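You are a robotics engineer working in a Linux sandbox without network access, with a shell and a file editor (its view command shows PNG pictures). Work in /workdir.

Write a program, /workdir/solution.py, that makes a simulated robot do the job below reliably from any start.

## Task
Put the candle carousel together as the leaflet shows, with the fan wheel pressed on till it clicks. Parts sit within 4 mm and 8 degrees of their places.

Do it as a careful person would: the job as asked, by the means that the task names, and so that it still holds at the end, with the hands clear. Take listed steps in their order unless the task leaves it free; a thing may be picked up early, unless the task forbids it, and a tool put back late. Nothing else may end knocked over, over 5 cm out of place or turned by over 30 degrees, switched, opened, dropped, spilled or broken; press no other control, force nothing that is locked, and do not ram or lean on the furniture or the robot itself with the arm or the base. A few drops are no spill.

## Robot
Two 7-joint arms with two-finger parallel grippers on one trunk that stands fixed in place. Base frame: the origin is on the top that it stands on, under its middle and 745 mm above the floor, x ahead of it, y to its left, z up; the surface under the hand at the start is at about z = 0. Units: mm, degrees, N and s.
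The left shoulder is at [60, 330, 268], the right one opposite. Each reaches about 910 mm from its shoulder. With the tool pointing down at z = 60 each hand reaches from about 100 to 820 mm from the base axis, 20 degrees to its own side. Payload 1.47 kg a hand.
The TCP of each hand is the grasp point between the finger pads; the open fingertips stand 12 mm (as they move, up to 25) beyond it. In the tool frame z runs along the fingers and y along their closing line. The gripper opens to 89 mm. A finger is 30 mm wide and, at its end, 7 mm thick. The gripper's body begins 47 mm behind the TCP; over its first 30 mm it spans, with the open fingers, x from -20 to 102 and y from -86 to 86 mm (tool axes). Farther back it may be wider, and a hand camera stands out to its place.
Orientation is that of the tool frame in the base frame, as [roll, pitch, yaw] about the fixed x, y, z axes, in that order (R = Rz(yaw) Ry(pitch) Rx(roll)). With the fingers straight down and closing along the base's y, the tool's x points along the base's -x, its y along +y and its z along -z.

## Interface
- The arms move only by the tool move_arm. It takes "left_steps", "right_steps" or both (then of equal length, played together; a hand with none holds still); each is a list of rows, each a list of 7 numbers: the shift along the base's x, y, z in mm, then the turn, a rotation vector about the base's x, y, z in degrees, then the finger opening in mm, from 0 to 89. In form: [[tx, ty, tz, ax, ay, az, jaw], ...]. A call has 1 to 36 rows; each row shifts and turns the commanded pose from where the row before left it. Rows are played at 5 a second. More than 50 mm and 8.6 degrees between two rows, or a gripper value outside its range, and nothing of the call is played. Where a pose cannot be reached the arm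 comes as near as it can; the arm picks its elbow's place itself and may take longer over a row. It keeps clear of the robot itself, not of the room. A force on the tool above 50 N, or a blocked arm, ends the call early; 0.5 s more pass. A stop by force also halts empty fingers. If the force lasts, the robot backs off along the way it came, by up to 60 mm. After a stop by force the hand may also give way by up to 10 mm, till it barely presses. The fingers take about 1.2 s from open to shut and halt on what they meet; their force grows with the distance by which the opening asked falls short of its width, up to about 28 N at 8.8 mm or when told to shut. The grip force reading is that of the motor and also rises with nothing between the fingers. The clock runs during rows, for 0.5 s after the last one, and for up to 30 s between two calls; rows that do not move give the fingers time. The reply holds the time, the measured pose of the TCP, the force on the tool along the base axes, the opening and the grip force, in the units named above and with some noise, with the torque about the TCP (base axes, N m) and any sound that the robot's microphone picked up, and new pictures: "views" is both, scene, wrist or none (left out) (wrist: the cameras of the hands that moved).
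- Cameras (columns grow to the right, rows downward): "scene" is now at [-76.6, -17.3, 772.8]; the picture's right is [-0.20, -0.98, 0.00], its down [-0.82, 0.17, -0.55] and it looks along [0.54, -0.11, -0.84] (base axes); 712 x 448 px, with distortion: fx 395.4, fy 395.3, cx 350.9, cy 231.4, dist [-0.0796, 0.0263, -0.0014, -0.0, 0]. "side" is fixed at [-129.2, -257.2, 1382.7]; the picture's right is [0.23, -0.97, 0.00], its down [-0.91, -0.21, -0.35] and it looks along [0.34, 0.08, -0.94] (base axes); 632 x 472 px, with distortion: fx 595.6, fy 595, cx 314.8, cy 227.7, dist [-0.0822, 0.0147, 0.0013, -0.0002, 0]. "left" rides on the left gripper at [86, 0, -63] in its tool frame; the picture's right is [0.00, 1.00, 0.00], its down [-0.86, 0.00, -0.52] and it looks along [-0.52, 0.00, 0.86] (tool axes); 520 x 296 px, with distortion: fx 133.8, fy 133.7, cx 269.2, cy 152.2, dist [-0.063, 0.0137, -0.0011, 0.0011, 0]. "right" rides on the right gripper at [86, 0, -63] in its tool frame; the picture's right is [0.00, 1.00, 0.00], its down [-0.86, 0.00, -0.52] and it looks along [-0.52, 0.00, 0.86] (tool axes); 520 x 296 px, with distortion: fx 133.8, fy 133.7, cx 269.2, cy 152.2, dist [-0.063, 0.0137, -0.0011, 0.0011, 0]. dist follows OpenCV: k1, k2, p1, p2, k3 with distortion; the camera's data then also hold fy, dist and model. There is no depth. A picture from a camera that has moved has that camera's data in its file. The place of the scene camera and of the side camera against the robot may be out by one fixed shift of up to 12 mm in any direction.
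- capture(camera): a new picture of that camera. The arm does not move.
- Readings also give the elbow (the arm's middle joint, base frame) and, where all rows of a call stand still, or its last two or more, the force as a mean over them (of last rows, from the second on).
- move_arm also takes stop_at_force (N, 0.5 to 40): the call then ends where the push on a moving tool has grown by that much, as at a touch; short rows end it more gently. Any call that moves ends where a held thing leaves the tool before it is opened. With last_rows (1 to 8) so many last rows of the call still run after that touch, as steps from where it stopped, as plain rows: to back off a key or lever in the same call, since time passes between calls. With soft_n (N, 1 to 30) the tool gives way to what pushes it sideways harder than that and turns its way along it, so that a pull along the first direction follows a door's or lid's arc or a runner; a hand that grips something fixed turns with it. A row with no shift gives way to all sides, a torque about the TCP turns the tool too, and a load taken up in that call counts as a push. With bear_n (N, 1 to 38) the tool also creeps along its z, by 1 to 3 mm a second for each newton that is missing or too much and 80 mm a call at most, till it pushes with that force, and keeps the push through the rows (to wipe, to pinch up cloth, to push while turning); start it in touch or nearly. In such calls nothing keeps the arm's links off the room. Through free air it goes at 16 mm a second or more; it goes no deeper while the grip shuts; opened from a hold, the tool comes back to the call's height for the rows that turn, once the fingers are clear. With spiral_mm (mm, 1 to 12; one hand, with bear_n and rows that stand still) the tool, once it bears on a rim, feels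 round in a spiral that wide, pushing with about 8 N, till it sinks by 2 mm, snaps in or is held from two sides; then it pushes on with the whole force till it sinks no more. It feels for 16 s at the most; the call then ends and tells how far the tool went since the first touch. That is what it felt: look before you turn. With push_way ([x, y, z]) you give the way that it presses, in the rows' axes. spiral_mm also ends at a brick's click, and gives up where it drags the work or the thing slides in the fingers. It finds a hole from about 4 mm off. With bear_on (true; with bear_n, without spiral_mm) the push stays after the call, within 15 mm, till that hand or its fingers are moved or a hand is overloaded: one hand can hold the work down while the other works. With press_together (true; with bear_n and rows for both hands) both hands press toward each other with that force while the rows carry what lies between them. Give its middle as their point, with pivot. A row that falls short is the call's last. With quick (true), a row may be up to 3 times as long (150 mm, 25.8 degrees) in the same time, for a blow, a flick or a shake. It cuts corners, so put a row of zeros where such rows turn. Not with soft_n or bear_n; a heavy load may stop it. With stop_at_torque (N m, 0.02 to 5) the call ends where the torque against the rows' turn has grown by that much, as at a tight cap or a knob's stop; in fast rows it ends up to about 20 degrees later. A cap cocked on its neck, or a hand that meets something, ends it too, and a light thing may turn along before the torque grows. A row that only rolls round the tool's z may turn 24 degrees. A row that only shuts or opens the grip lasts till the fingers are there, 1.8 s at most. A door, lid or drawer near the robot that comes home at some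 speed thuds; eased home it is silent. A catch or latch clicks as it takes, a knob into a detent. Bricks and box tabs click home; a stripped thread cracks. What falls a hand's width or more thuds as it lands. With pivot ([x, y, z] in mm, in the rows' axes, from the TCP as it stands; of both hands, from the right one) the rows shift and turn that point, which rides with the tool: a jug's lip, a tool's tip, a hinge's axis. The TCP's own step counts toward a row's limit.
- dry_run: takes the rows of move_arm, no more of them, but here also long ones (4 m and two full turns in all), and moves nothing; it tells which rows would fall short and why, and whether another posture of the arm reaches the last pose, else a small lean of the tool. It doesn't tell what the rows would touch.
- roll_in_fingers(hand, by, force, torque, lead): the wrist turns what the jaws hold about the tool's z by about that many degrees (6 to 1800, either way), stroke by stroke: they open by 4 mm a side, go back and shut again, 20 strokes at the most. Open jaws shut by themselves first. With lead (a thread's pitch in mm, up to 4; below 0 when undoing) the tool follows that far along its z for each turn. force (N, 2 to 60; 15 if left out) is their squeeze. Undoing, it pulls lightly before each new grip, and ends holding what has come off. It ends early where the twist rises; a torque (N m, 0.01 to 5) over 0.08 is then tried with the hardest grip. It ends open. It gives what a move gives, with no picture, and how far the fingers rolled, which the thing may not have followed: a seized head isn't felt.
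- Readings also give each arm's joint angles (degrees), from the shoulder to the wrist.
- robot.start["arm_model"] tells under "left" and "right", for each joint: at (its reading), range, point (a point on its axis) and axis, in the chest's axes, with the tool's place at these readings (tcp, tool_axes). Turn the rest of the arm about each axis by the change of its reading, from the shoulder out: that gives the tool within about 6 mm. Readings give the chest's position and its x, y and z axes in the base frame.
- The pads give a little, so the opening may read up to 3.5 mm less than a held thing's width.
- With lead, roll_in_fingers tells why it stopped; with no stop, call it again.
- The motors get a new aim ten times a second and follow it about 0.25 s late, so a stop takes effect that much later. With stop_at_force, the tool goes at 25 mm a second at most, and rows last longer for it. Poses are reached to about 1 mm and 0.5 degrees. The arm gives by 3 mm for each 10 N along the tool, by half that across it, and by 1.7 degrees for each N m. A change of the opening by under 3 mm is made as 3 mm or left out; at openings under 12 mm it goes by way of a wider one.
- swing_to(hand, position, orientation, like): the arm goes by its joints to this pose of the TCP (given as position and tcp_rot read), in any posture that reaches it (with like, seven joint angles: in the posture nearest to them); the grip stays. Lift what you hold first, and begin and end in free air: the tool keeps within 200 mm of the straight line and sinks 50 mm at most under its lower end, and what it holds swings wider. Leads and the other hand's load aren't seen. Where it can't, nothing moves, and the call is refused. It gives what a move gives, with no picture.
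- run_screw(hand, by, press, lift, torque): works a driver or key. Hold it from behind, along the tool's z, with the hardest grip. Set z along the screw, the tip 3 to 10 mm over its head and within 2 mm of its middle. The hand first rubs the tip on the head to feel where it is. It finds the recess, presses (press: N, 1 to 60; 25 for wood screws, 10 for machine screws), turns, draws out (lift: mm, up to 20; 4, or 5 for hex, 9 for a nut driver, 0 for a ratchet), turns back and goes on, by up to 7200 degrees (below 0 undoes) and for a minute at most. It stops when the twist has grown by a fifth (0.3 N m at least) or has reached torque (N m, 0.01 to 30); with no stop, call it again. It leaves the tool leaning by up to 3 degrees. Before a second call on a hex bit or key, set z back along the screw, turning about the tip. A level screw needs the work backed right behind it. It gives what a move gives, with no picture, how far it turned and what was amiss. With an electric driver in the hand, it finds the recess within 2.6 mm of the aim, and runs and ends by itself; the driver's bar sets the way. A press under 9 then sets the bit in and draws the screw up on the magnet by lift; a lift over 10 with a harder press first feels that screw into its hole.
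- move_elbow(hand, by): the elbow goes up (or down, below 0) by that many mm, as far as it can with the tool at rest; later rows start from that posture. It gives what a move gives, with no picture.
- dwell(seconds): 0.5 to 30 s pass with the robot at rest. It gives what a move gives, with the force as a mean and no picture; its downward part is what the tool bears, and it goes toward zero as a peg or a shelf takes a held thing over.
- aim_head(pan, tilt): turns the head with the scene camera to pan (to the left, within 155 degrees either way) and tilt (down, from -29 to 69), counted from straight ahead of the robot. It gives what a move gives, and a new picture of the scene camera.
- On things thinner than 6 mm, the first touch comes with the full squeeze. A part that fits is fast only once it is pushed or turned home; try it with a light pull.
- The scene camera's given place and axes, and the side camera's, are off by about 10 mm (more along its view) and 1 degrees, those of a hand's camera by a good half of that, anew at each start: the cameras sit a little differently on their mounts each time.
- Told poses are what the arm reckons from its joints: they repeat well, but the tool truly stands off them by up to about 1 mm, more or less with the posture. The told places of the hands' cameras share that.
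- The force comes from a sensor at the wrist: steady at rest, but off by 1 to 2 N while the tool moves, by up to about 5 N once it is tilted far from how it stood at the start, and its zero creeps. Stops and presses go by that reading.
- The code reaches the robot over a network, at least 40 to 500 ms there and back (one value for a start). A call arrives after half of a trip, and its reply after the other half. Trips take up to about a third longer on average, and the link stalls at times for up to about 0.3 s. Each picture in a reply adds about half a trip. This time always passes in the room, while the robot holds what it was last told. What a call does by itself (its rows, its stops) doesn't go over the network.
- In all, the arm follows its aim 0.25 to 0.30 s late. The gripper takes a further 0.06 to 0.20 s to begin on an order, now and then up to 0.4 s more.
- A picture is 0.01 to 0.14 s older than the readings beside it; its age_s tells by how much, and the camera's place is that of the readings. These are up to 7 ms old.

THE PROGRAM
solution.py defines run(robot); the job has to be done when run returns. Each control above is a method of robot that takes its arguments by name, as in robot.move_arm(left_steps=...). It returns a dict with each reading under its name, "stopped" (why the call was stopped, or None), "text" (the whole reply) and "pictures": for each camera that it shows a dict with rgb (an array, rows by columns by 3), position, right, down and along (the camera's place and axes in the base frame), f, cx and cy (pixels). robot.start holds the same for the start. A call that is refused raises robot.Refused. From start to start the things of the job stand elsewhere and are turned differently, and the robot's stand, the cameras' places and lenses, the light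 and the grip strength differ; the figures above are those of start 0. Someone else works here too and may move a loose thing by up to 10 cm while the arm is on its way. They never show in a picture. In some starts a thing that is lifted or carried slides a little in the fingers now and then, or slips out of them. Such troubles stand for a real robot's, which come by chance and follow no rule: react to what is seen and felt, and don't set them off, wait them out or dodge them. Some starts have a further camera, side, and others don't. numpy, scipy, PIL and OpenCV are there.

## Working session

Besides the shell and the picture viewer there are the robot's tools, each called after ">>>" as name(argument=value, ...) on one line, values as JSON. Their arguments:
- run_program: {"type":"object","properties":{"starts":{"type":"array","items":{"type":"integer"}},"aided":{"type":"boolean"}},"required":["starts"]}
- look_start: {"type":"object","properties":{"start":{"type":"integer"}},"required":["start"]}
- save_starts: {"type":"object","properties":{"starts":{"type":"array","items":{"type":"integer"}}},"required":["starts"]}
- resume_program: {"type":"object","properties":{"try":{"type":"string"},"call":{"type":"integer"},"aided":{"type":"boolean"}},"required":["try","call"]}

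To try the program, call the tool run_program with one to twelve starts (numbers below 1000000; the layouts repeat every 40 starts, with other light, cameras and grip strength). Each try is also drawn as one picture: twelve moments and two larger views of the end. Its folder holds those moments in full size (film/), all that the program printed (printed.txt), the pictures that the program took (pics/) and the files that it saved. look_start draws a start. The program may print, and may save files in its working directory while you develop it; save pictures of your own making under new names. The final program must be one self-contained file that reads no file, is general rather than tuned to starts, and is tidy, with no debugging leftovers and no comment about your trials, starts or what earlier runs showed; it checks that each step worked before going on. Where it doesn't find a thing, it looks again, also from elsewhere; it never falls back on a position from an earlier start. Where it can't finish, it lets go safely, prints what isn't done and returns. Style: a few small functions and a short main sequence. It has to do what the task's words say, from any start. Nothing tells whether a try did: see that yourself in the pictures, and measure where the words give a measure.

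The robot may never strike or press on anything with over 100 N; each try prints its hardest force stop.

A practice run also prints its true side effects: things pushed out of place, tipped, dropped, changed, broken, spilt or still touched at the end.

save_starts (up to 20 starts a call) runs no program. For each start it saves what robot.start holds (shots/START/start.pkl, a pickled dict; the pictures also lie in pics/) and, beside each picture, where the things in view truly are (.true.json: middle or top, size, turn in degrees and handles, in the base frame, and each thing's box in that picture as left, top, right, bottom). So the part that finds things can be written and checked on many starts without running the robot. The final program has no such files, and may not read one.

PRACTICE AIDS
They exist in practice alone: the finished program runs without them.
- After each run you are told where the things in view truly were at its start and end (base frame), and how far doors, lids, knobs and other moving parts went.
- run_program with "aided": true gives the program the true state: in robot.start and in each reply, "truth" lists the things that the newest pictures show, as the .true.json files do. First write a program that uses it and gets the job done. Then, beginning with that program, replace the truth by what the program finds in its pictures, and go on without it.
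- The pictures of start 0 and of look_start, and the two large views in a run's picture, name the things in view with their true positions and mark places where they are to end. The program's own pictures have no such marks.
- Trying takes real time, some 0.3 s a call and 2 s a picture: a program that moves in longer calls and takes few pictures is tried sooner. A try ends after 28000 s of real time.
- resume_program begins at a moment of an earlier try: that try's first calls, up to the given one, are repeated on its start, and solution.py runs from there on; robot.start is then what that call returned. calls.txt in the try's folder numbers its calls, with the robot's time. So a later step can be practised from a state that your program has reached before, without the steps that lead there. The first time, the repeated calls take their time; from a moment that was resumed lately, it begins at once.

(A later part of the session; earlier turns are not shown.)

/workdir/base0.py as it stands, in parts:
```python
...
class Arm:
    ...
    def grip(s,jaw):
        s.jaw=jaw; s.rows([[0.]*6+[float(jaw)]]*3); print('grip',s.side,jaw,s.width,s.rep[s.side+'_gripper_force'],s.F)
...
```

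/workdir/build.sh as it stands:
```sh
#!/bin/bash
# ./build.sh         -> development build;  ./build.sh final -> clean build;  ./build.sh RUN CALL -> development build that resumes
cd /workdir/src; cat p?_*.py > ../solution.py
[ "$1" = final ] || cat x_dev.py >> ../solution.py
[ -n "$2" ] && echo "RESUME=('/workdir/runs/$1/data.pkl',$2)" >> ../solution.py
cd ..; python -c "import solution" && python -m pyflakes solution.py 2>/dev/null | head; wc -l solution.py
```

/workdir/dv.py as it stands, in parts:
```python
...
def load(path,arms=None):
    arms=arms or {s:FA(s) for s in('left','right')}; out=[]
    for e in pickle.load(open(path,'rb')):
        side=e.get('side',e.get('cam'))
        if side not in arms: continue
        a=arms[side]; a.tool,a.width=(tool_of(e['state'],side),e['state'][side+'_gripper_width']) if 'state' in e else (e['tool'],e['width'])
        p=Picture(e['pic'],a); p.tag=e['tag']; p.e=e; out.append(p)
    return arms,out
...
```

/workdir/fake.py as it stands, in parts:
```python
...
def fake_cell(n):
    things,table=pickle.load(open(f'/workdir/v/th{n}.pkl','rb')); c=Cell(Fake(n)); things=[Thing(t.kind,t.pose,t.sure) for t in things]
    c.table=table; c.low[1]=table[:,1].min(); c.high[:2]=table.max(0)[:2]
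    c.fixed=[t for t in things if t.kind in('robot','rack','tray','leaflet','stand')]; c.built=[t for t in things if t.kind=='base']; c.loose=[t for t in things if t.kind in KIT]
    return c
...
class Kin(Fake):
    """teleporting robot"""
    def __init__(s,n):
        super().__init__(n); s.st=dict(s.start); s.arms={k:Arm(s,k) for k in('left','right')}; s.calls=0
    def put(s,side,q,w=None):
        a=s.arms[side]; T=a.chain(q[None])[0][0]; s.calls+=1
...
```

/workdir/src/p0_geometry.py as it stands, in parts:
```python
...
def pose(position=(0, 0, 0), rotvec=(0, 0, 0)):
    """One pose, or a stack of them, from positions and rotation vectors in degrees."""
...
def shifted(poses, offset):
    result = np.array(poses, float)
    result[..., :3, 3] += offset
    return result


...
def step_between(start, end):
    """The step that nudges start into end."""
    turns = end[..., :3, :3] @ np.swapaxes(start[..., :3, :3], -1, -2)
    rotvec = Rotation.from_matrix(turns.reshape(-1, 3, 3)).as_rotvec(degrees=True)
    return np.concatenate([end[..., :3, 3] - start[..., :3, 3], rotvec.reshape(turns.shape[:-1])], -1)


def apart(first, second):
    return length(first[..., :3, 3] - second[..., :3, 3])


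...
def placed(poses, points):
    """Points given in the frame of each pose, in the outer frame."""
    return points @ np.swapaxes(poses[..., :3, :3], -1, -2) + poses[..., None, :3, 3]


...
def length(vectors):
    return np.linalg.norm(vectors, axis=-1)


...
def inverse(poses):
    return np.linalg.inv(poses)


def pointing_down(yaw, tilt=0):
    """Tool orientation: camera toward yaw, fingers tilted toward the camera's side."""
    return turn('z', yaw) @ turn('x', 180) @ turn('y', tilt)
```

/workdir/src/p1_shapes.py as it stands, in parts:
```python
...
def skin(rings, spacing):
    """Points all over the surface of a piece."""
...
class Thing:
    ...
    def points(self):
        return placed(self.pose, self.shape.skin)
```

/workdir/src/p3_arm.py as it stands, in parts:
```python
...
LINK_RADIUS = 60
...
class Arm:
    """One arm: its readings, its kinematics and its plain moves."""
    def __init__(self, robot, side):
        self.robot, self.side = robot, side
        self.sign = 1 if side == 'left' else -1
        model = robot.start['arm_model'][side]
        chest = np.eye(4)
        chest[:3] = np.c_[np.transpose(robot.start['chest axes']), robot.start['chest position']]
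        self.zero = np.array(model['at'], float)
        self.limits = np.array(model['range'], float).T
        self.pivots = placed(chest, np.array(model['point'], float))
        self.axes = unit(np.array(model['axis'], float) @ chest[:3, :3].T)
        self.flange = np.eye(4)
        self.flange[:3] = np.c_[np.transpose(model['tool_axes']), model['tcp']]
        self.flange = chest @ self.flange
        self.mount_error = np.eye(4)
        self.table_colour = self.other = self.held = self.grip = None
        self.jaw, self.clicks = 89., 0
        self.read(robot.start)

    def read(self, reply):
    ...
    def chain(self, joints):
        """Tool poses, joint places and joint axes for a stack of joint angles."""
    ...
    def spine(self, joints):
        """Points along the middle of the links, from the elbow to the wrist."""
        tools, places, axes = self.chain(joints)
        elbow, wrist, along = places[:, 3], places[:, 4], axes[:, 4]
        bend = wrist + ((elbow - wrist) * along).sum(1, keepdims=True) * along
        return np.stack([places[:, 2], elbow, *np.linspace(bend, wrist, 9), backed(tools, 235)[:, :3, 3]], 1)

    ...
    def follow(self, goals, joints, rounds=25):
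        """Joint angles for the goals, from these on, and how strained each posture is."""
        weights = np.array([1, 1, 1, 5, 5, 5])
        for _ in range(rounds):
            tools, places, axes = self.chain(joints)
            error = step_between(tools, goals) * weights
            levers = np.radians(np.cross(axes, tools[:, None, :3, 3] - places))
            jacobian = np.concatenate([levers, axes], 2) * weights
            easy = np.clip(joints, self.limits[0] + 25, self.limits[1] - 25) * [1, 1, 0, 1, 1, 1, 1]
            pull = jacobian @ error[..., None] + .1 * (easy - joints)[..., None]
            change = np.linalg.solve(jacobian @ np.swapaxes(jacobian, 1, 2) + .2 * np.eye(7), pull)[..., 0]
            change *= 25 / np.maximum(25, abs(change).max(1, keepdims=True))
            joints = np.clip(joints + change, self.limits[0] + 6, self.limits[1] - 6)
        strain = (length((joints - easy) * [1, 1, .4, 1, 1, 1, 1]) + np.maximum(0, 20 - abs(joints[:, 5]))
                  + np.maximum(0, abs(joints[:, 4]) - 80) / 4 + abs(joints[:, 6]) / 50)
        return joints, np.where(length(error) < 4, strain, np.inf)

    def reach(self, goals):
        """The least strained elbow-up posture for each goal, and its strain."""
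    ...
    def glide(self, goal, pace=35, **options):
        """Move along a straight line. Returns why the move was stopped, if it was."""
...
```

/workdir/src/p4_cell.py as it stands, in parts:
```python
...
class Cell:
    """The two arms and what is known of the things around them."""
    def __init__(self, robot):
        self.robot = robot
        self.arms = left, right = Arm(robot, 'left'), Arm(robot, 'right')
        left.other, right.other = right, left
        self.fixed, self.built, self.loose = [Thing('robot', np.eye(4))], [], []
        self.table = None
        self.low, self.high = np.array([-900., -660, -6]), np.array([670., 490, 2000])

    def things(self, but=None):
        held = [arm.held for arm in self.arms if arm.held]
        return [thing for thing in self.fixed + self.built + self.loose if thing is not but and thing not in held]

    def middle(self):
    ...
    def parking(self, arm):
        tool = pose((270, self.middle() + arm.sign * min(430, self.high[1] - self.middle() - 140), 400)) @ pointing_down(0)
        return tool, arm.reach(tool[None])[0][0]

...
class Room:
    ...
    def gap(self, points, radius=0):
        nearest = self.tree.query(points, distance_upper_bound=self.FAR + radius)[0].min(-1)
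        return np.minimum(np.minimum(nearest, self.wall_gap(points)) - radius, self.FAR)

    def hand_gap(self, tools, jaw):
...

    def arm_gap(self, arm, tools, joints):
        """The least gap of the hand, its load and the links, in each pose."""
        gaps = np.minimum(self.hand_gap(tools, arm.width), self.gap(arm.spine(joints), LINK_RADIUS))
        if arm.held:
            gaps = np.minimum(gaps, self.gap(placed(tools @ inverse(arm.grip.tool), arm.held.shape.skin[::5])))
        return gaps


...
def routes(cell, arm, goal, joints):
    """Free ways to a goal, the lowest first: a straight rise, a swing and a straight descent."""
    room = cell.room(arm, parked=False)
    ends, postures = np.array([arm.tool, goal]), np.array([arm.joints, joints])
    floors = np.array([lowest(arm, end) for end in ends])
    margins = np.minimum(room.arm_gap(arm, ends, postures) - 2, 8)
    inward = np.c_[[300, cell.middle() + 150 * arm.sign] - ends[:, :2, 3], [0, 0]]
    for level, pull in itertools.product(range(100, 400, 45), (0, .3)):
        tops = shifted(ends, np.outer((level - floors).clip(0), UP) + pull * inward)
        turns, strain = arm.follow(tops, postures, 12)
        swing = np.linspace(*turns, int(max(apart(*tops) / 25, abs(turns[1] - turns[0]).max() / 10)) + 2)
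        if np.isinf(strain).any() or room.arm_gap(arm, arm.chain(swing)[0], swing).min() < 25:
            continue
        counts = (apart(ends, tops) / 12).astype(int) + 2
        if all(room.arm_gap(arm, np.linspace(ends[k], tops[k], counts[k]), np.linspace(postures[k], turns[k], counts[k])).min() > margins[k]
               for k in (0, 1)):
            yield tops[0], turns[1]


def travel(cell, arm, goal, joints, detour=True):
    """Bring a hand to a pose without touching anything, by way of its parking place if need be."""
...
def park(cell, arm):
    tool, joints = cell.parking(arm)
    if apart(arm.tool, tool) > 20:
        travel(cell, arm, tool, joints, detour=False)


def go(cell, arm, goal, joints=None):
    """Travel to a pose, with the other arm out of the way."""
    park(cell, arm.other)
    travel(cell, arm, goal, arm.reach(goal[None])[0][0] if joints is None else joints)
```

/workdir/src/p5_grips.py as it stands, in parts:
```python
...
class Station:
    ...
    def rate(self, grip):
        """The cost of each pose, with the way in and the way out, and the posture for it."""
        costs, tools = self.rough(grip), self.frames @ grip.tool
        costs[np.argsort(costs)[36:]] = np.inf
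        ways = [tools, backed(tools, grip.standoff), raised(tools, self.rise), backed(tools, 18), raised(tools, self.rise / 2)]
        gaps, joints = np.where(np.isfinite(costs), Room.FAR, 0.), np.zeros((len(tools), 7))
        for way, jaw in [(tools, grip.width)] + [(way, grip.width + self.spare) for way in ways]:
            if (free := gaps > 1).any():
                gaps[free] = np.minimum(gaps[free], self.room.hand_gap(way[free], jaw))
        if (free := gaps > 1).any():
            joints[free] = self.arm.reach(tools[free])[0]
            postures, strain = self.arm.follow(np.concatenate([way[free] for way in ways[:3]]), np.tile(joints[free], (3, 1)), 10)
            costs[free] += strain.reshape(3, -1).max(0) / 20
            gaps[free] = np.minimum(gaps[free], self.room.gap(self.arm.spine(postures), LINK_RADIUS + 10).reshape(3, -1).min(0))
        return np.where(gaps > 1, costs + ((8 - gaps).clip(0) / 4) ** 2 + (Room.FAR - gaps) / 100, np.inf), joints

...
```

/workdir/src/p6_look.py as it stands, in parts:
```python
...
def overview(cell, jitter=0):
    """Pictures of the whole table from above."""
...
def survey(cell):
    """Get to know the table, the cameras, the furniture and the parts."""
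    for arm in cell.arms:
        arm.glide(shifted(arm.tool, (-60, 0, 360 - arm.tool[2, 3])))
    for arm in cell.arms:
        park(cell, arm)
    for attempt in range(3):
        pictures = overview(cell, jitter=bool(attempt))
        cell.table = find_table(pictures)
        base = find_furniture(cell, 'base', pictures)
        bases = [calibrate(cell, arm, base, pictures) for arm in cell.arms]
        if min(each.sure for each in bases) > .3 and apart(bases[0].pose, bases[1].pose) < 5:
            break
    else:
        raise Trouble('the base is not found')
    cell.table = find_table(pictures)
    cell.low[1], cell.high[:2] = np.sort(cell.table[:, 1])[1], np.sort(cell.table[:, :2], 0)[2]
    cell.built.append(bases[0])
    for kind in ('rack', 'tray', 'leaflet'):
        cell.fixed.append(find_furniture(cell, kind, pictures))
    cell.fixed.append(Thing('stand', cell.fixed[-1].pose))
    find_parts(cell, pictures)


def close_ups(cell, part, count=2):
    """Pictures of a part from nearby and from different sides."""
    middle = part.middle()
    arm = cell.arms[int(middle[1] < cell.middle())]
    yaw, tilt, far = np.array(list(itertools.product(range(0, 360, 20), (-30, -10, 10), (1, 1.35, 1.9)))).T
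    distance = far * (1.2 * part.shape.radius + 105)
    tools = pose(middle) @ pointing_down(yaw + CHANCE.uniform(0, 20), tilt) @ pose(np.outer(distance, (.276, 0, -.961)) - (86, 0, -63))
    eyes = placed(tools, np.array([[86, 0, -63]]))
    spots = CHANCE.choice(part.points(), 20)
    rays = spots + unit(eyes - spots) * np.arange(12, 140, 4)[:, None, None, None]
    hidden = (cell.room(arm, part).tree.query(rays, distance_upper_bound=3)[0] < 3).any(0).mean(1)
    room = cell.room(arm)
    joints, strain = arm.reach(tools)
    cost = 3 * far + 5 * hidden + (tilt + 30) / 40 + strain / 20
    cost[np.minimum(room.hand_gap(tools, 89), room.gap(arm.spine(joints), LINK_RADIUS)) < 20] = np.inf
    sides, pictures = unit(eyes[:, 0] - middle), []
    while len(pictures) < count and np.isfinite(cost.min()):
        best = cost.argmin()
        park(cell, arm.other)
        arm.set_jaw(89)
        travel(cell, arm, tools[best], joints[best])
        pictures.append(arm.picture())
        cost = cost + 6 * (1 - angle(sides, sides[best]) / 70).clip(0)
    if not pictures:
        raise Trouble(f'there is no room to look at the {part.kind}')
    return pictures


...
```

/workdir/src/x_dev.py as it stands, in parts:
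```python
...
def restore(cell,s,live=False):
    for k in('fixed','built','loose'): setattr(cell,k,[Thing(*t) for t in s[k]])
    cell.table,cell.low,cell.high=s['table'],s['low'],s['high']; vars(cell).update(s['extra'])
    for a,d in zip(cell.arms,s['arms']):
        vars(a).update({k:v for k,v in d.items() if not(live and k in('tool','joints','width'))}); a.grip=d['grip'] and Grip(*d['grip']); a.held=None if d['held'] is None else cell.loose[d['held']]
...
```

```bash
cd /workdir && cat > t.py <<'E'
from fake import *
for n in (6,10,13,27,37):
    r=Kin(n); cell=Cell(r)
    for arm in cell.arms:
        arm.glide(shifted(arm.tool, (-60, 0, 360 - arm.tool[2, 3])))
        room=cell.room(arm,parked=False); sp=arm.spine(arm.joints[None])[0]; g=room.gap(sp[:,None],60); k=g.argmin()
        print(n,arm.side,arm.joints,k,sp[k],g[k],room.points[room.tree.query(sp[k])[1]])
r=Kin(0); cell=Cell(r); arm=cell.arms[0]
for x,y in ((260,-27),(440,-27),(440,150),(260,150),(260,330),(440,330)):
    T=pose((x,y,250))@pointing_down(-90); q,s=arm.reach(T[None]); room=cell.room(arm); sp=arm.spine(q)[0];g=room.gap(sp[:,None],60); k=g.argmin(); print(q,s,room.hand_gap(T[None],89),k,sp[k],g[k])
P=np.array([[*pickle.load(open(f'shots/{n}/start.pkl','rb'))[s+'_position'],*pickle.load(open(f'shots/{n}/start.pkl','rb'))[s+'_elbow']] for n in range(40) for s in('left','right')])
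print(P[0::2].min(0),P[0::2].max(0),P[1::2].min(0),P[1::2].max(0))
E
python t.py
```

```text
6 left [  41.7  -24.3    0.2  118.8    0.1   85.7 -138. ] 0 [-30.  410.2 534.8] 19.78939309955223 [ -6.5  74.7 492.1]
6 right [  56.8  -34.3  -27.9  121.8  -15.3   89.3 -146.5] 0 [ -30.6 -468.2  510. ] 35.0 [  22.7 -383.2  200. ]
10 left [  44.7  -27.    -3.   120.9   -1.4   86.1 -137.9] 0 [-34.6 423.7 529. ] 6.307886159205339 [ 10.2 371.8 200. ]
10 right [  15.9  -19.   -12.   113.9   -4.    84.6 -169. ] 0 [ -31.8 -356.   545.1] 35.0 [ -6.5 -74.7 492.1]
13 left [  33.5   11.3    0.4   81.4   -0.    87.4 -146.2] 0 [107.7 298.6 555.5] 35.0 [ 25.7  70.5 492.1]
13 right [-104.8  -83.4   32.1  123.9   43.4  129.4  110.1] 0 [134.1 -48.4 301.8] 7.570793595052507 [ 70.5 -25.7 301.6]
27 left [  46.   -14.9    1.3  110.8    0.3   84.1 -132.7] 0 [  7.5 384.2 551.2] 35.0 [  0.   75.  492.1]
27 right [-22.6 -27.5  13.  120.6   6.2  86.4 168.6] 0 [ -65.2 -278.2  527.8] 35.0 [-19.4 -72.4 492.1]
37 left [  35.7  -11.8    0.5  107.8    0.1   84.2 -143.8] 0 [ 11.1 365.  554.8] 35.0 [  0.   75.  492.1]
37 right [-71.3 -40.6   1.5 129.9   1.1  90.6 109.9] 0 [  -1.1 -149.1  490.4] 14.160549089525475 [ -0.  -75.  492.1]
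[[ 60.7 -12.3  -0.  126.4  -0.   66.  -29.3]] [0.6] [35.] 0 [ 29.5 384.5 554.1] 35.0
[[ 43.2   9.1  -0.  102.2   0.   68.7 -46.8]] [0.9] [35.] 0 [ 93.8 298.3 557.2] 35.0
[[ 25.3 -10.2  -0.  124.2  -0.   65.9 -64.7]] [1.3] [35.] 0 [ 13.4 352.  556.3] 35.0
[[ 42.  -42.1  -0.  148.7  -0.   73.4 -48. ]] [1.] [35.] 0 [-85.8 461.3 485.4] -31.25920597578363
[[  0.  -59.4  -0.1 156.5  -0.1  82.9 -90. ]] [2.3] [35.] 0 [-192.1  330.1  417.1] 35.0
[[ -0.  -18.1  -0.  131.7  -0.   66.4 -90. ]] [1.8] [35.] 0 [-30.7 329.9 546.5] 35.0
[375.1 -57.5 218.6  37.  247.  517. ] [560.4 126.8 348.8 217.  387.  566.1] [ 216.4 -579.   239.9   -9.  -543.9  387. ] [ 501.4 -192.9  348.7  111.1  -62.   561.9]
```

```bash
cd /workdir && python - <<'E'
def sub(f,a,b,n=1):
    s=open(f).read(); assert a in s,(f,a); open(f,'w').write(s.replace(a,b,n))
sub('src/p3_arm.py','''        """Joint angles for the goals, from these on, and how strained each posture is."""
        weights = np.array([1, 1, 1, 5, 5, 5])
''','''        """Joint angles for the goals, from these on, and how strained each posture is. The elbow shuns the wall."""
        weights = np.array([1, 1, 1, 5, 5, 5, .05])
''')
sub('src/p3_arm.py','''            error = step_between(tools, goals) * weights
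            levers = np.radians(np.cross(axes, tools[:, None, :3, 3] - places))
            jacobian = np.concatenate([levers, axes], 2) * weights
''','''            beyond = (self.sign * (places[:, 2, 1:2] - self.wall) + LINK_RADIUS + 50).clip(0)
            error = np.c_[step_between(tools, goals), -self.sign * beyond] * weights
            levers = np.radians(np.cross(axes, tools[:, None, :3, 3] - places))
            elbow = np.radians(np.cross(axes, places[:, 2:3] - places))[..., 1] * (np.arange(7) < 2) * (beyond > 0)
            jacobian = np.dstack([levers, axes, elbow]) * weights
''')
sub('src/p3_arm.py','np.where(length(error) < 4,','np.where(length(error[:, :6]) < 4,')
sub('src/p4_cell.py','''        self.table = None
        self.low, self.high = np.array([-900., -660, -6]), np.array([670., 490, 2000])
''','''        self.table = None
        self.set_walls(670, 490, -660)

    def set_walls(self, far, left, right):
        self.low, self.high = np.array([-900., right, -6]), np.array([far, left, 2000.])
        self.arms[0].wall, self.arms[1].wall = left, right
''')
sub('src/p3_arm.py','self.table_colour = self.other =','self.table_colour = self.wall = self.other =')
sub('src/p6_look.py','''    cell.low[1], cell.high[:2] = np.sort(cell.table[:, 1])[1], np.sort(cell.table[:, :2], 0)[2]
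''','''    cell.set_walls(*np.sort(cell.table[:, :2], 0)[2], np.sort(cell.table[:, 1])[1])
''')
sub('src/x_dev.py',"cell.table,cell.low,cell.high=s['table'],s['low'],s['high']","cell.table=s['table']; cell.set_walls(*s['high'][:2],s['low'][1])")
sub('fake.py',"c.low[1]=table[:,1].min(); c.high[:2]=table.max(0)[:2]","c.set_walls(*table.max(0)[:2],table[:,1].min())")
sub('fake.py',"s.calls=0\n","s.calls=0; s.arms['left'].wall=2000; s.arms['right'].wall=-2000\n")
sub('src/p4_cell.py','''    def arm_gap(self, arm, tools, joints):
        """The least gap of the hand, its load and the links, in each pose."""
        gaps = np.minimum(self.hand_gap(tools, arm.width), self.gap(arm.spine(joints), LINK_RADIUS))
        if arm.held:
            gaps = np.minimum(gaps, self.gap(placed(tools @ inverse(arm.grip.tool), arm.held.shape.skin[::5])))
        return gaps
''','''    def link_gap(self, arm, joints):
        return self.gap(arm.spine(joints), LINK_RADIUS)

    def load_gap(self, arm, tools):
        """The gap of the hand together with what it holds."""
        gaps = self.hand_gap(tools, arm.width)
        if arm.held:
            gaps = np.minimum(gaps, self.gap(placed(tools @ inverse(arm.grip.tool), arm.held.shape.skin[::5])))
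        return gaps
''')
sub('src/p4_cell.py','''    margins = np.minimum(room.arm_gap(arm, ends, postures) - 2, 8)
''','''    margins, link_margin = np.minimum(room.load_gap(arm, ends) - 2, 8), min(*room.link_gap(arm, postures) - 8, 10)
''')
sub('src/p4_cell.py','''        if np.isinf(strain).any() or room.arm_gap(arm, arm.chain(swing)[0], swing).min() < 25:
            continue
        counts = (apart(ends, tops) / 12).astype(int) + 2
        if all(room.arm_gap(arm, np.linspace(ends[k], tops[k], counts[k]), np.linspace(postures[k], turns[k], counts[k])).min() > margins[k]
               for k in (0, 1)):
            yield tops[0], turns[1]
''','''        legs = (np.linspace(end, top, int(apart(end, top) / 12) + 2) for end, top in zip(ends, tops))
        if (np.isfinite(strain).all() and room.link_gap(arm, np.r_[swing, (postures + turns) / 2]).min() > link_margin
                and room.load_gap(arm, arm.chain(swing)[0]).min() > 25
                and all(room.load_gap(arm, leg).min() > margin for leg, margin in zip(legs, margins))):
            yield tops[0], turns[1]
''')
sub('src/p5_grips.py',"self.room.gap(self.arm.spine(postures), LINK_RADIUS + 10).reshape(3, -1).min(0))","self.room.link_gap(self.arm, postures).reshape(3, -1).min(0) - 5)")
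sub('src/p6_look.py',"room.gap(arm.spine(joints), LINK_RADIUS))","room.link_gap(arm, joints))")
E
cat > t.py <<'E'
from fake import *
Arm.picture=lambda s:None
for n in range(40):
    r=Kin(n); cell=Cell(r); t0=time.time()
    try:
        for arm in cell.arms: arm.glide(shifted(arm.tool, (-60, 0, 360 - arm.tool[2, 3])))
        for arm in cell.arms: park(cell,arm)
        p=overview(cell) if n<2 else []
        print(n,len(p),r.calls,'%.1f'%(time.time()-t0),end='; ')
    except Trouble as e:
        room=cell.room(arm,parked=False); T,q=cell.parking(arm); sw=np.linspace(arm.joints,q,12)
        print('\n',n,e,arm.joints,q,room.hand_gap(arm.chain(sw)[0],89),room.link_gap(arm,sw),arm.follow(np.array([arm.tool,T]),np.array([arm.joints,q]),12))
r=Kin(0); cell=Cell(r); arm=cell.arms[0]
for x,y in ((260,150),(218,225),(156,83)):
    T=pose((x,y,150))@pointing_down(-90); q,s=arm.reach(T[None]); room=cell.room(arm); sp=arm.spine(q)[0];g=room.gap(sp[:,None],60); k=g.argmin(); print(q,s,room.hand_gap(T[None],89),k,sp[k],g[k])
E
python t.py
```

```text
0 12 19 0.5; 1 12 20 0.4; 2 0 5 0.1; 3 0 5 0.1; 4 0 4 0.1; 5 0 5 0.1; 6 0 5 0.1; 7 0 4 0.1; 8 0 5 0.1; 9 0 5 0.1; 10 0 6 0.1; 11 0 4 0.1; 12 0 4 0.1; 
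 13 no free way for the right hand [-104.8  -83.4   32.1  123.9   43.4  129.4  110.1] [-41.4 -35.9  -0.  120.3  -0.   95.6 -41.4] [35. 35. 35. 35. 35. 35. 35. 35. 35. 35. 35. 35.] [  7.6 -20.4 -44.3 -56.4 -53.4 -54.6 -34.4  -9.6  16.7  35.   35.   35. ] (array([[-127.4,  -94.7,   23.4,  120.3,   45.7,  146.2,   90.8],
       [ -41.4,  -35.9,   -0. ,  120.3,    0. ,   95.6,  -41.4]]), array([12.3,  0.8]))
14 0 5 0.1; 15 0 5 0.1; 16 0 5 0.1; 17 0 5 0.1; 18 0 6 0.1; 19 0 4 0.1; 20 0 4 0.1; 21 0 5 0.1; 22 0 4 0.1; 23 0 5 0.1; 24 0 5 0.1; 25 0 4 0.1; 26 0 5 0.1; 
 27 no free way for the right hand [-22.6 -27.5  13.  120.6   6.2  86.4 168.6] [-41.3 -35.9  -0.  120.3  -0.   95.6 -41.3] [35. 35. 35. 35. 35. 35. 35. 35. 35. 35. 35. 35.] [35. 35. 35. 35. 35. 35. 35. 35. 35. 35. 35. 35.] (array([[-19.1, -27.2,  10.4, 120.6,   5. ,  86.2, 169. ],
       [-41.3, -35.9,  -0. , 120.3,  -0. ,  95.6, -41.4]]), array([inf, 0.8]))
28 0 5 0.1; 29 0 5 0.1; 30 0 5 0.1; 31 0 5 0.1; 32 0 6 0.1; 33 0 5 0.1; 34 0 5 0.1; 35 0 5 0.1; 36 0 4 0.1; 37 0 6 0.1; 38 0 4 0.1; 39 0 5 0.1; [[ 39.  -35.9   3.1 162.    2.2  53.9 -49.9]] [7.1] [35.] 0 [-73.4 437.9 505.3] -7.877314917742694
[[ 27.5 -61.7   6.4 173.5   6.1  68.3 -61.7]] [18.9] [35.] 0 [-168.7  449.1  406.8] -19.0573733273971
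[[ 65.9 -36.9   2.9 162.6   2.2  54.4 -23. ]] [7.1] [19.1] 0 [-11.7 490.4 502.3] -60.446169453345135
```

```bash
cd /workdir && python - <<'E'
def sub(f,a,b,n=1):
    s=open(f).read(); assert a in s,(f,a); open(f,'w').write(s.replace(a,b,n))
sub('src/p3_arm.py','5, 5, 5, .05])','5, 5, 5, .2])')
sub('src/p3_arm.py','''            easy = np.clip(joints, self.limits[0] + 25, self.limits[1] - 25) * [1, 1, 0, 1, 1, 1, 1]
            pull = jacobian @ error[..., None] + .1 * (easy - joints)[..., None]
            change = np.linalg.solve(jacobian @ np.swapaxes(jacobian, 1, 2) + .2 * np.eye(7), pull)[..., 0]
''','''            tight = joints - np.clip(joints, self.limits[0] + 25, self.limits[1] - 25)
            stiffness = .2 + (tight / 15) ** 2
            pull = jacobian @ error[..., None] - (stiffness * tight / 3 + .1 * joints * (np.arange(7) == 2))[..., None]
            change = np.linalg.solve(jacobian @ np.swapaxes(jacobian, 1, 2) + stiffness[..., None] * np.eye(7), pull)[..., 0]
''')
sub('src/p3_arm.py','''        strain = (length((joints - easy) * [1, 1, .4, 1, 1, 1, 1]) + np.maximum(0, 20 - abs(joints[:, 5]))
''','''        strain = (length(tight) + .4 * abs(joints[:, 2]) + np.maximum(0, 20 - abs(joints[:, 5]))
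''')
sub('src/p6_look.py','''    for arm in cell.arms:
        arm.glide(shifted(arm.tool, (-60, 0, 360 - arm.tool[2, 3])))
    for arm in cell.arms:
        park(cell, arm)
''','''    for arm in cell.arms:
        unfold(cell, arm)
''')
sub('src/p4_cell.py','''def go(cell''','''def unfold(cell, arm):
    """From the start to the parking place, by rows: the wrist unwinds and the elbow comes up."""
    arm.glide(shifted(arm.tool, (-40, 0, 360 - arm.tool[2, 3])))
    unwound = arm.chain(arm.joints[None] * [1, 1, 1, 1, 1, 1, .2])[0][0]
    arm.glide(shifted(unwound, cell.parking(arm)[0][:3, 3] - unwound[:3, 3]))
    arm.read(cell.robot.move_elbow(hand=arm.side, by=150))


def go(cell''')
E
python - <<'E'
exec(open('/workdir/t.py').read().replace("for arm in cell.arms: arm.glide(shifted(arm.tool, (-60, 0, 360 - arm.tool[2, 3])))","pass").replace('range(40)','(0,27)'))
E
cat src/p?_*.py > solution.py; cat >> solution.py <<'E'
def run(robot):
    np.set_printoptions(suppress=True,precision=0)
    cell=Cell(robot)
    for arm in cell.arms:
        print(arm.joints,end=' '); unfold(cell,arm); print(arm.joints,arm.tool[:3,3],cell.parking(arm)[1])
    for arm in cell.arms:
        travel(cell,arm,*cell.parking(arm))
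E
python -c "import solution"
```

```text
0 12 18 0.5; 27 0 3 0.0; [[ 22.8 -37.6  19.5 161.5  14.4  55.4 -59.9]] [14.5] [35.] 0 [-104.6  399.   500.2] 30.961490888319815
[[ 12.9 -64.1  21.1 172.4  20.1  71.4 -74.2]] [26.4] [35.] 0 [-196.7  388.9  396. ] 35.0
[[ 22.8 -49.7  44.7 160.1  36.4  65.2 -51.9]] [23.] [19.1] 0 [-145.9  416.7  457.3] 13.316273959719979
```

>>> run_program(starts=[13,37], aided=true)

```text
start 13: the program ran to its end; ended at 19 s after 8 calls; force stops 0; side effects: none; picture: runs/016_start13/film.png
truly, at the start (base frame, mm): carousel base middle [341.0, -111.0, 9.0], turned -92.0 degrees; red turntable middle [470.0, 80.0, 87.0], turned -90.0 degrees; wooden fir middle [279.0, 308.0, 31.0], turned 63.0 degrees; wooden snowman middle [220.0, 199.0, 28.0], turned -49.0 degrees; wooden bell middle [403.0, 293.0, 25.0], turned -71.0 degrees; turned post middle [500.0, 175.0, 71.0], turned -90.0 degrees; red candle middle [368.0, 55.0, 41.0], turned -90.0 degrees; turned post middle [470.0, 230.0, 71.0], turned -90.0 degrees; red candle middle [368.0, 115.0, 41.0], turned -90.0 degrees; turned post middle [435.0, 175.0, 71.0], turned -90.0 degrees; red candle middle [368.0, 175.0, 41.0], turned -90.0 degrees; green crown piece middle [347.0, -303.0, 31.0], turned -30.0 degrees; fan vane middle [300.0, -452.0, 29.0], turned 90.0 degrees; fan vane middle [306.0, -560.0, 9.0], turned -172.0 degrees; fan vane middle [388.0, -452.0, 29.0], turned 90.0 degrees; fan vane middle [432.0, -452.0, 29.0], turned 90.0 degrees
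truly, at the end (base frame, mm): carousel base middle [341.0, -111.0, 9.0], turned -92.0 degrees; red turntable middle [470.0, 80.0, 87.0], turned -90.0 degrees; wooden fir middle [279.0, 308.0, 31.0], turned 63.0 degrees; wooden snowman middle [220.0, 199.0, 28.0], turned -49.0 degrees; wooden bell middle [403.0, 293.0, 25.0], turned -71.0 degrees; turned post middle [500.0, 175.0, 71.0], turned -90.0 degrees; red candle middle [368.0, 55.0, 41.0], turned -90.0 degrees; turned post middle [470.0, 230.0, 71.0], turned -90.0 degrees; red candle middle [368.0, 115.0, 41.0], turned -90.0 degrees; turned post middle [435.0, 175.0, 71.0], turned -90.0 degrees; red candle middle [368.0, 175.0, 41.0], turned -90.0 degrees; green crown piece middle [347.0, -303.0, 31.0], turned -30.0 degrees; fan vane middle [300.0, -452.0, 29.0], turned 90.0 degrees; fan vane middle [306.0, -560.0, 9.0], turned -172.0 degrees; fan vane middle [388.0, -452.0, 29.0], turned 90.0 degrees; fan vane middle [432.0, -452.0, 29.0], turned 90.0 degrees
[   5.   24.   33.   85.  -13.   74. -141.] [-24. -50.   9. 127.   7. 103. -83.] [270. 344. 400.] [ -4. -49.  -0. 127.  -0. 102.  -4.]
[-93. -74.  45. 125.  48. 113. 126.] [-59. -37.  11. 120.   6.  96.  31.] [ 271. -515.  400.] [-41. -36.  -0. 120.  -0.  96. -41.]

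start 37: the program ran to its end; ended at 17 s after 8 calls; force stops 0; side effects: none; picture: runs/016_start37/film.png
truly, at the start (base frame, mm): carousel base middle [314.0, -67.0, 9.0], turned -90.0 degrees; red turntable middle [326.0, 400.0, 80.0], turned 10.0 degrees; wooden fir middle [553.0, 254.0, 31.0], turned 160.0 degrees; wooden snowman middle [206.0, 121.0, 28.0], turned -172.0 degrees; wooden bell middle [487.0, 357.0, 25.0], turned -20.0 degrees; turned post middle [500.0, 225.0, 71.0], turned -90.0 degrees; red candle middle [368.0, 105.0, 41.0], turned -90.0 degrees; turned post middle [470.0, 280.0, 71.0], turned -90.0 degrees; red candle middle [368.0, 165.0, 41.0], turned -90.0 degrees; turned post middle [435.0, 225.0, 71.0], turned -90.0 degrees; red candle middle [368.0, 225.0, 41.0], turned -90.0 degrees; green crown piece middle [347.0, -253.0, 31.0], turned -30.0 degrees; fan vane middle [257.0, -501.0, 9.0], turned 153.0 degrees; fan vane middle [344.0, -402.0, 29.0], turned 90.0 degrees; fan vane middle [388.0, -402.0, 29.0], turned 90.0 degrees; fan vane middle [192.0, -398.0, 9.0], turned 138.0 degrees
truly, at the end (base frame, mm): carousel base middle [314.0, -67.0, 9.0], turned -90.0 degrees; red turntable middle [326.0, 400.0, 80.0], turned 10.0 degrees; wooden fir middle [553.0, 254.0, 31.0], turned 160.0 degrees; wooden snowman middle [206.0, 121.0, 28.0], turned -172.0 degrees; wooden bell middle [487.0, 357.0, 25.0], turned -20.0 degrees; turned post middle [500.0, 225.0, 71.0], turned -90.0 degrees; red candle middle [368.0, 105.0, 41.0], turned -90.0 degrees; turned post middle [470.0, 280.0, 71.0], turned -90.0 degrees; red candle middle [368.0, 165.0, 41.0], turned -90.0 degrees; turned post middle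 [435.0, 225.0, 71.0], turned -90.0 degrees; red candle middle [368.0, 225.0, 41.0], turned -90.0 degrees; green crown piece middle [347.0, -253.0, 31.0], turned -30.0 degrees; fan vane middle [257.0, -501.0, 9.0], turned 153.0 degrees; fan vane middle [344.0, -402.0, 29.0], turned 90.0 degrees; fan vane middle [388.0, -402.0, 29.0], turned 90.0 degrees; fan vane middle [192.0, -398.0, 9.0], turned 138.0 degrees
[  28.   -2.    4.  115.    0.   67. -148.] [ -2. -49.  -1. 127.  -1. 101. -66.] [271. 345. 399.] [ -4. -49.  -0. 127.  -0. 102.  -4.]
[-87. -40.  22. 141.  15.  78. 107.] [-62. -37.  13. 120.   8.  96.  47.] [ 271. -514.  401.] [-41. -36.  -0. 120.  -0.  96. -41.]
```

```bash
cd /workdir && ./build.sh
```

```text
1556 solution.py
```

>>> run_program(starts=[0,1], aided=true)

```text
start 0: the program ran to its end; ended at 3892 s after 1951 calls; force stops 0; side effects: none; picture: runs/017_start0/film.png
truly, at the start (base frame, mm): carousel base middle [324.0, -53.0, 9.0], turned -88.0 degrees; red turntable middle [470.0, 130.0, 87.0], turned -90.0 degrees; wooden fir middle [259.0, 93.0, 31.0], turned -85.0 degrees; wooden snowman middle [365.0, 319.0, 28.0], turned -110.0 degrees; wooden bell middle [254.0, 138.0, 25.0], turned -90.0 degrees; turned post middle [500.0, 225.0, 71.0], turned -90.0 degrees; red candle middle [368.0, 105.0, 41.0], turned -90.0 degrees; turned post middle [470.0, 280.0, 71.0], turned -90.0 degrees; red candle middle [368.0, 165.0, 41.0], turned -90.0 degrees; turned post middle [435.0, 225.0, 71.0], turned -90.0 degrees; red candle middle [368.0, 225.0, 41.0], turned -90.0 degrees; green crown piece middle [340.0, -242.0, 31.0], turned -29.0 degrees; fan vane middle [397.0, -528.0, 9.0], turned -81.0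 degrees; fan vane middle [340.0, -391.0, 29.0], turned 91.0 degrees; fan vane middle [384.0, -390.0, 29.0], turned 91.0 degrees; fan vane middle [608.0, -436.0, 9.0], turned -36.0 degrees
truly, at the end (base frame, mm): carousel base middle [324.0, -53.0, 9.0], turned -88.0 degrees; red turntable middle [324.0, -53.0, 84.0], turned -91.0 degrees; wooden fir middle [339.0, -81.0, 56.0], turned 11.0 degrees; wooden snowman middle [339.0, -32.0, 54.0], turned -53.0 degrees; wooden bell middle [294.0, -53.0, 49.0], turned -86.0 degrees; turned post middle [291.0, 1.0, 68.0], turned 15.0 degrees; red candle middle [197.0, 262.0, 7.0], turned -177.0 degrees; turned post middle [388.0, -51.0, 68.0], turned 161.0 degrees; red candle middle [377.0, -91.0, 25.0], turned -2.0 degrees; turned post middle [294.0, -110.0, 68.0], turned -166.0 degrees; red candle middle [355.0, -1.0, 41.0], turned -9.0 degrees; green crown piece middle [318.0, -65.0, 123.0], turned 152.0 degrees; fan vane middle [397.0, -528.0, 9.0], turned -81.0 degrees; fan vane middle [340.0, -391.0, 29.0], turned 91.0 degrees; fan vane middle [384.0, -390.0, 29.0], turned 91.0 degrees; fan vane middle [608.0, -436.0, 9.0], turned -36.0 degrees
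the other hand cannot take the snowman
no bell is to be seen
the candle does not go in
there is no room to grip the candle
there is no room to grip the candle
there is no room to grip the candle
there is no room to grip the candle
the candle does not go in
Not done: candle
calls 1951 pics 308 real 2393 cpu 430 built 9

start 1: the program ran to its end; ended at 3011 s after 1725 calls; force stops 0; side effects: none; picture: runs/017_start1/film.png
truly, at the start (base frame, mm): carousel base middle [270.0, -97.0, 9.0], turned -88.0 degrees; red turntable middle [558.0, 190.0, 80.0], turned -94.0 degrees; wooden fir middle [156.0, 83.0, 10.0], turned 99.0 degrees; wooden snowman middle [463.0, -26.0, 28.0], turned -64.0 degrees; wooden bell middle [302.0, 292.0, 25.0], turned -58.0 degrees; turned post middle [450.0, 175.0, 71.0], turned -90.0 degrees; red candle middle [318.0, 55.0, 41.0], turned -90.0 degrees; turned post middle [420.0, 230.0, 71.0], turned -90.0 degrees; red candle middle [318.0, 115.0, 41.0], turned -90.0 degrees; turned post middle [385.0, 175.0, 71.0], turned -90.0 degrees; red candle middle [318.0, 175.0, 41.0], turned -90.0 degrees; green crown piece middle [297.0, -303.0, 31.0], turned -30.0 degrees; fan vane middle [175.0, -493.0, 9.0], turned -85.0 degrees; fan vane middle [294.0, -452.0, 29.0], turned 90.0 degrees; fan vane middle [338.0, -452.0, 29.0], turned 90.0 degrees; fan vane middle [582.0, -486.0, 9.0], turned 6.0 degrees
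truly, at the end (base frame, mm): carousel base middle [270.0, -96.0, 9.0], turned -88.0 degrees; red turntable middle [270.0, -96.0, 84.0], turned 154.0 degrees; wooden fir middle [277.0, -114.0, 56.0], turned -35.0 degrees; wooden snowman middle [283.0, -69.0, 53.0], turned -177.0 degrees; wooden bell middle [239.0, -98.0, 49.0], turned 79.0 degrees; turned post middle [334.0, -94.0, 68.0], turned -84.0 degrees; red candle middle [187.0, -100.0, 41.0], turned 25.0 degrees; turned post middle [240.0, -153.0, 68.0], turned 147.0 degrees; red candle middle [309.0, -23.0, 41.0], turned 10.0 degrees; turned post middle [236.0, -42.0, 68.0], turned 93.0 degrees; red candle middle [314.0, -167.0, 41.0], turned -96.0 degrees; green crown piece middle [264.0, -109.0, 123.0], turned 152.0 degrees; fan vane middle [326.0, -58.0, 181.0], turned 34.0 degrees; fan vane middle [214.0, -135.0, 181.0], turned -145.0 degrees; fan vane middle [331.0, -125.0, 181.0], turned -25.0 degrees; fan vane middle [209.0, -67.0, 181.0], turned 155.0 degrees
the candle does not go in
the vane does not go in
the vane is not seen in the fingers
no free way for the left hand
the vane does not go in
there is no room to grip the vane
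calls 1725 pics 209 real 2044 cpu 319 built 19
```

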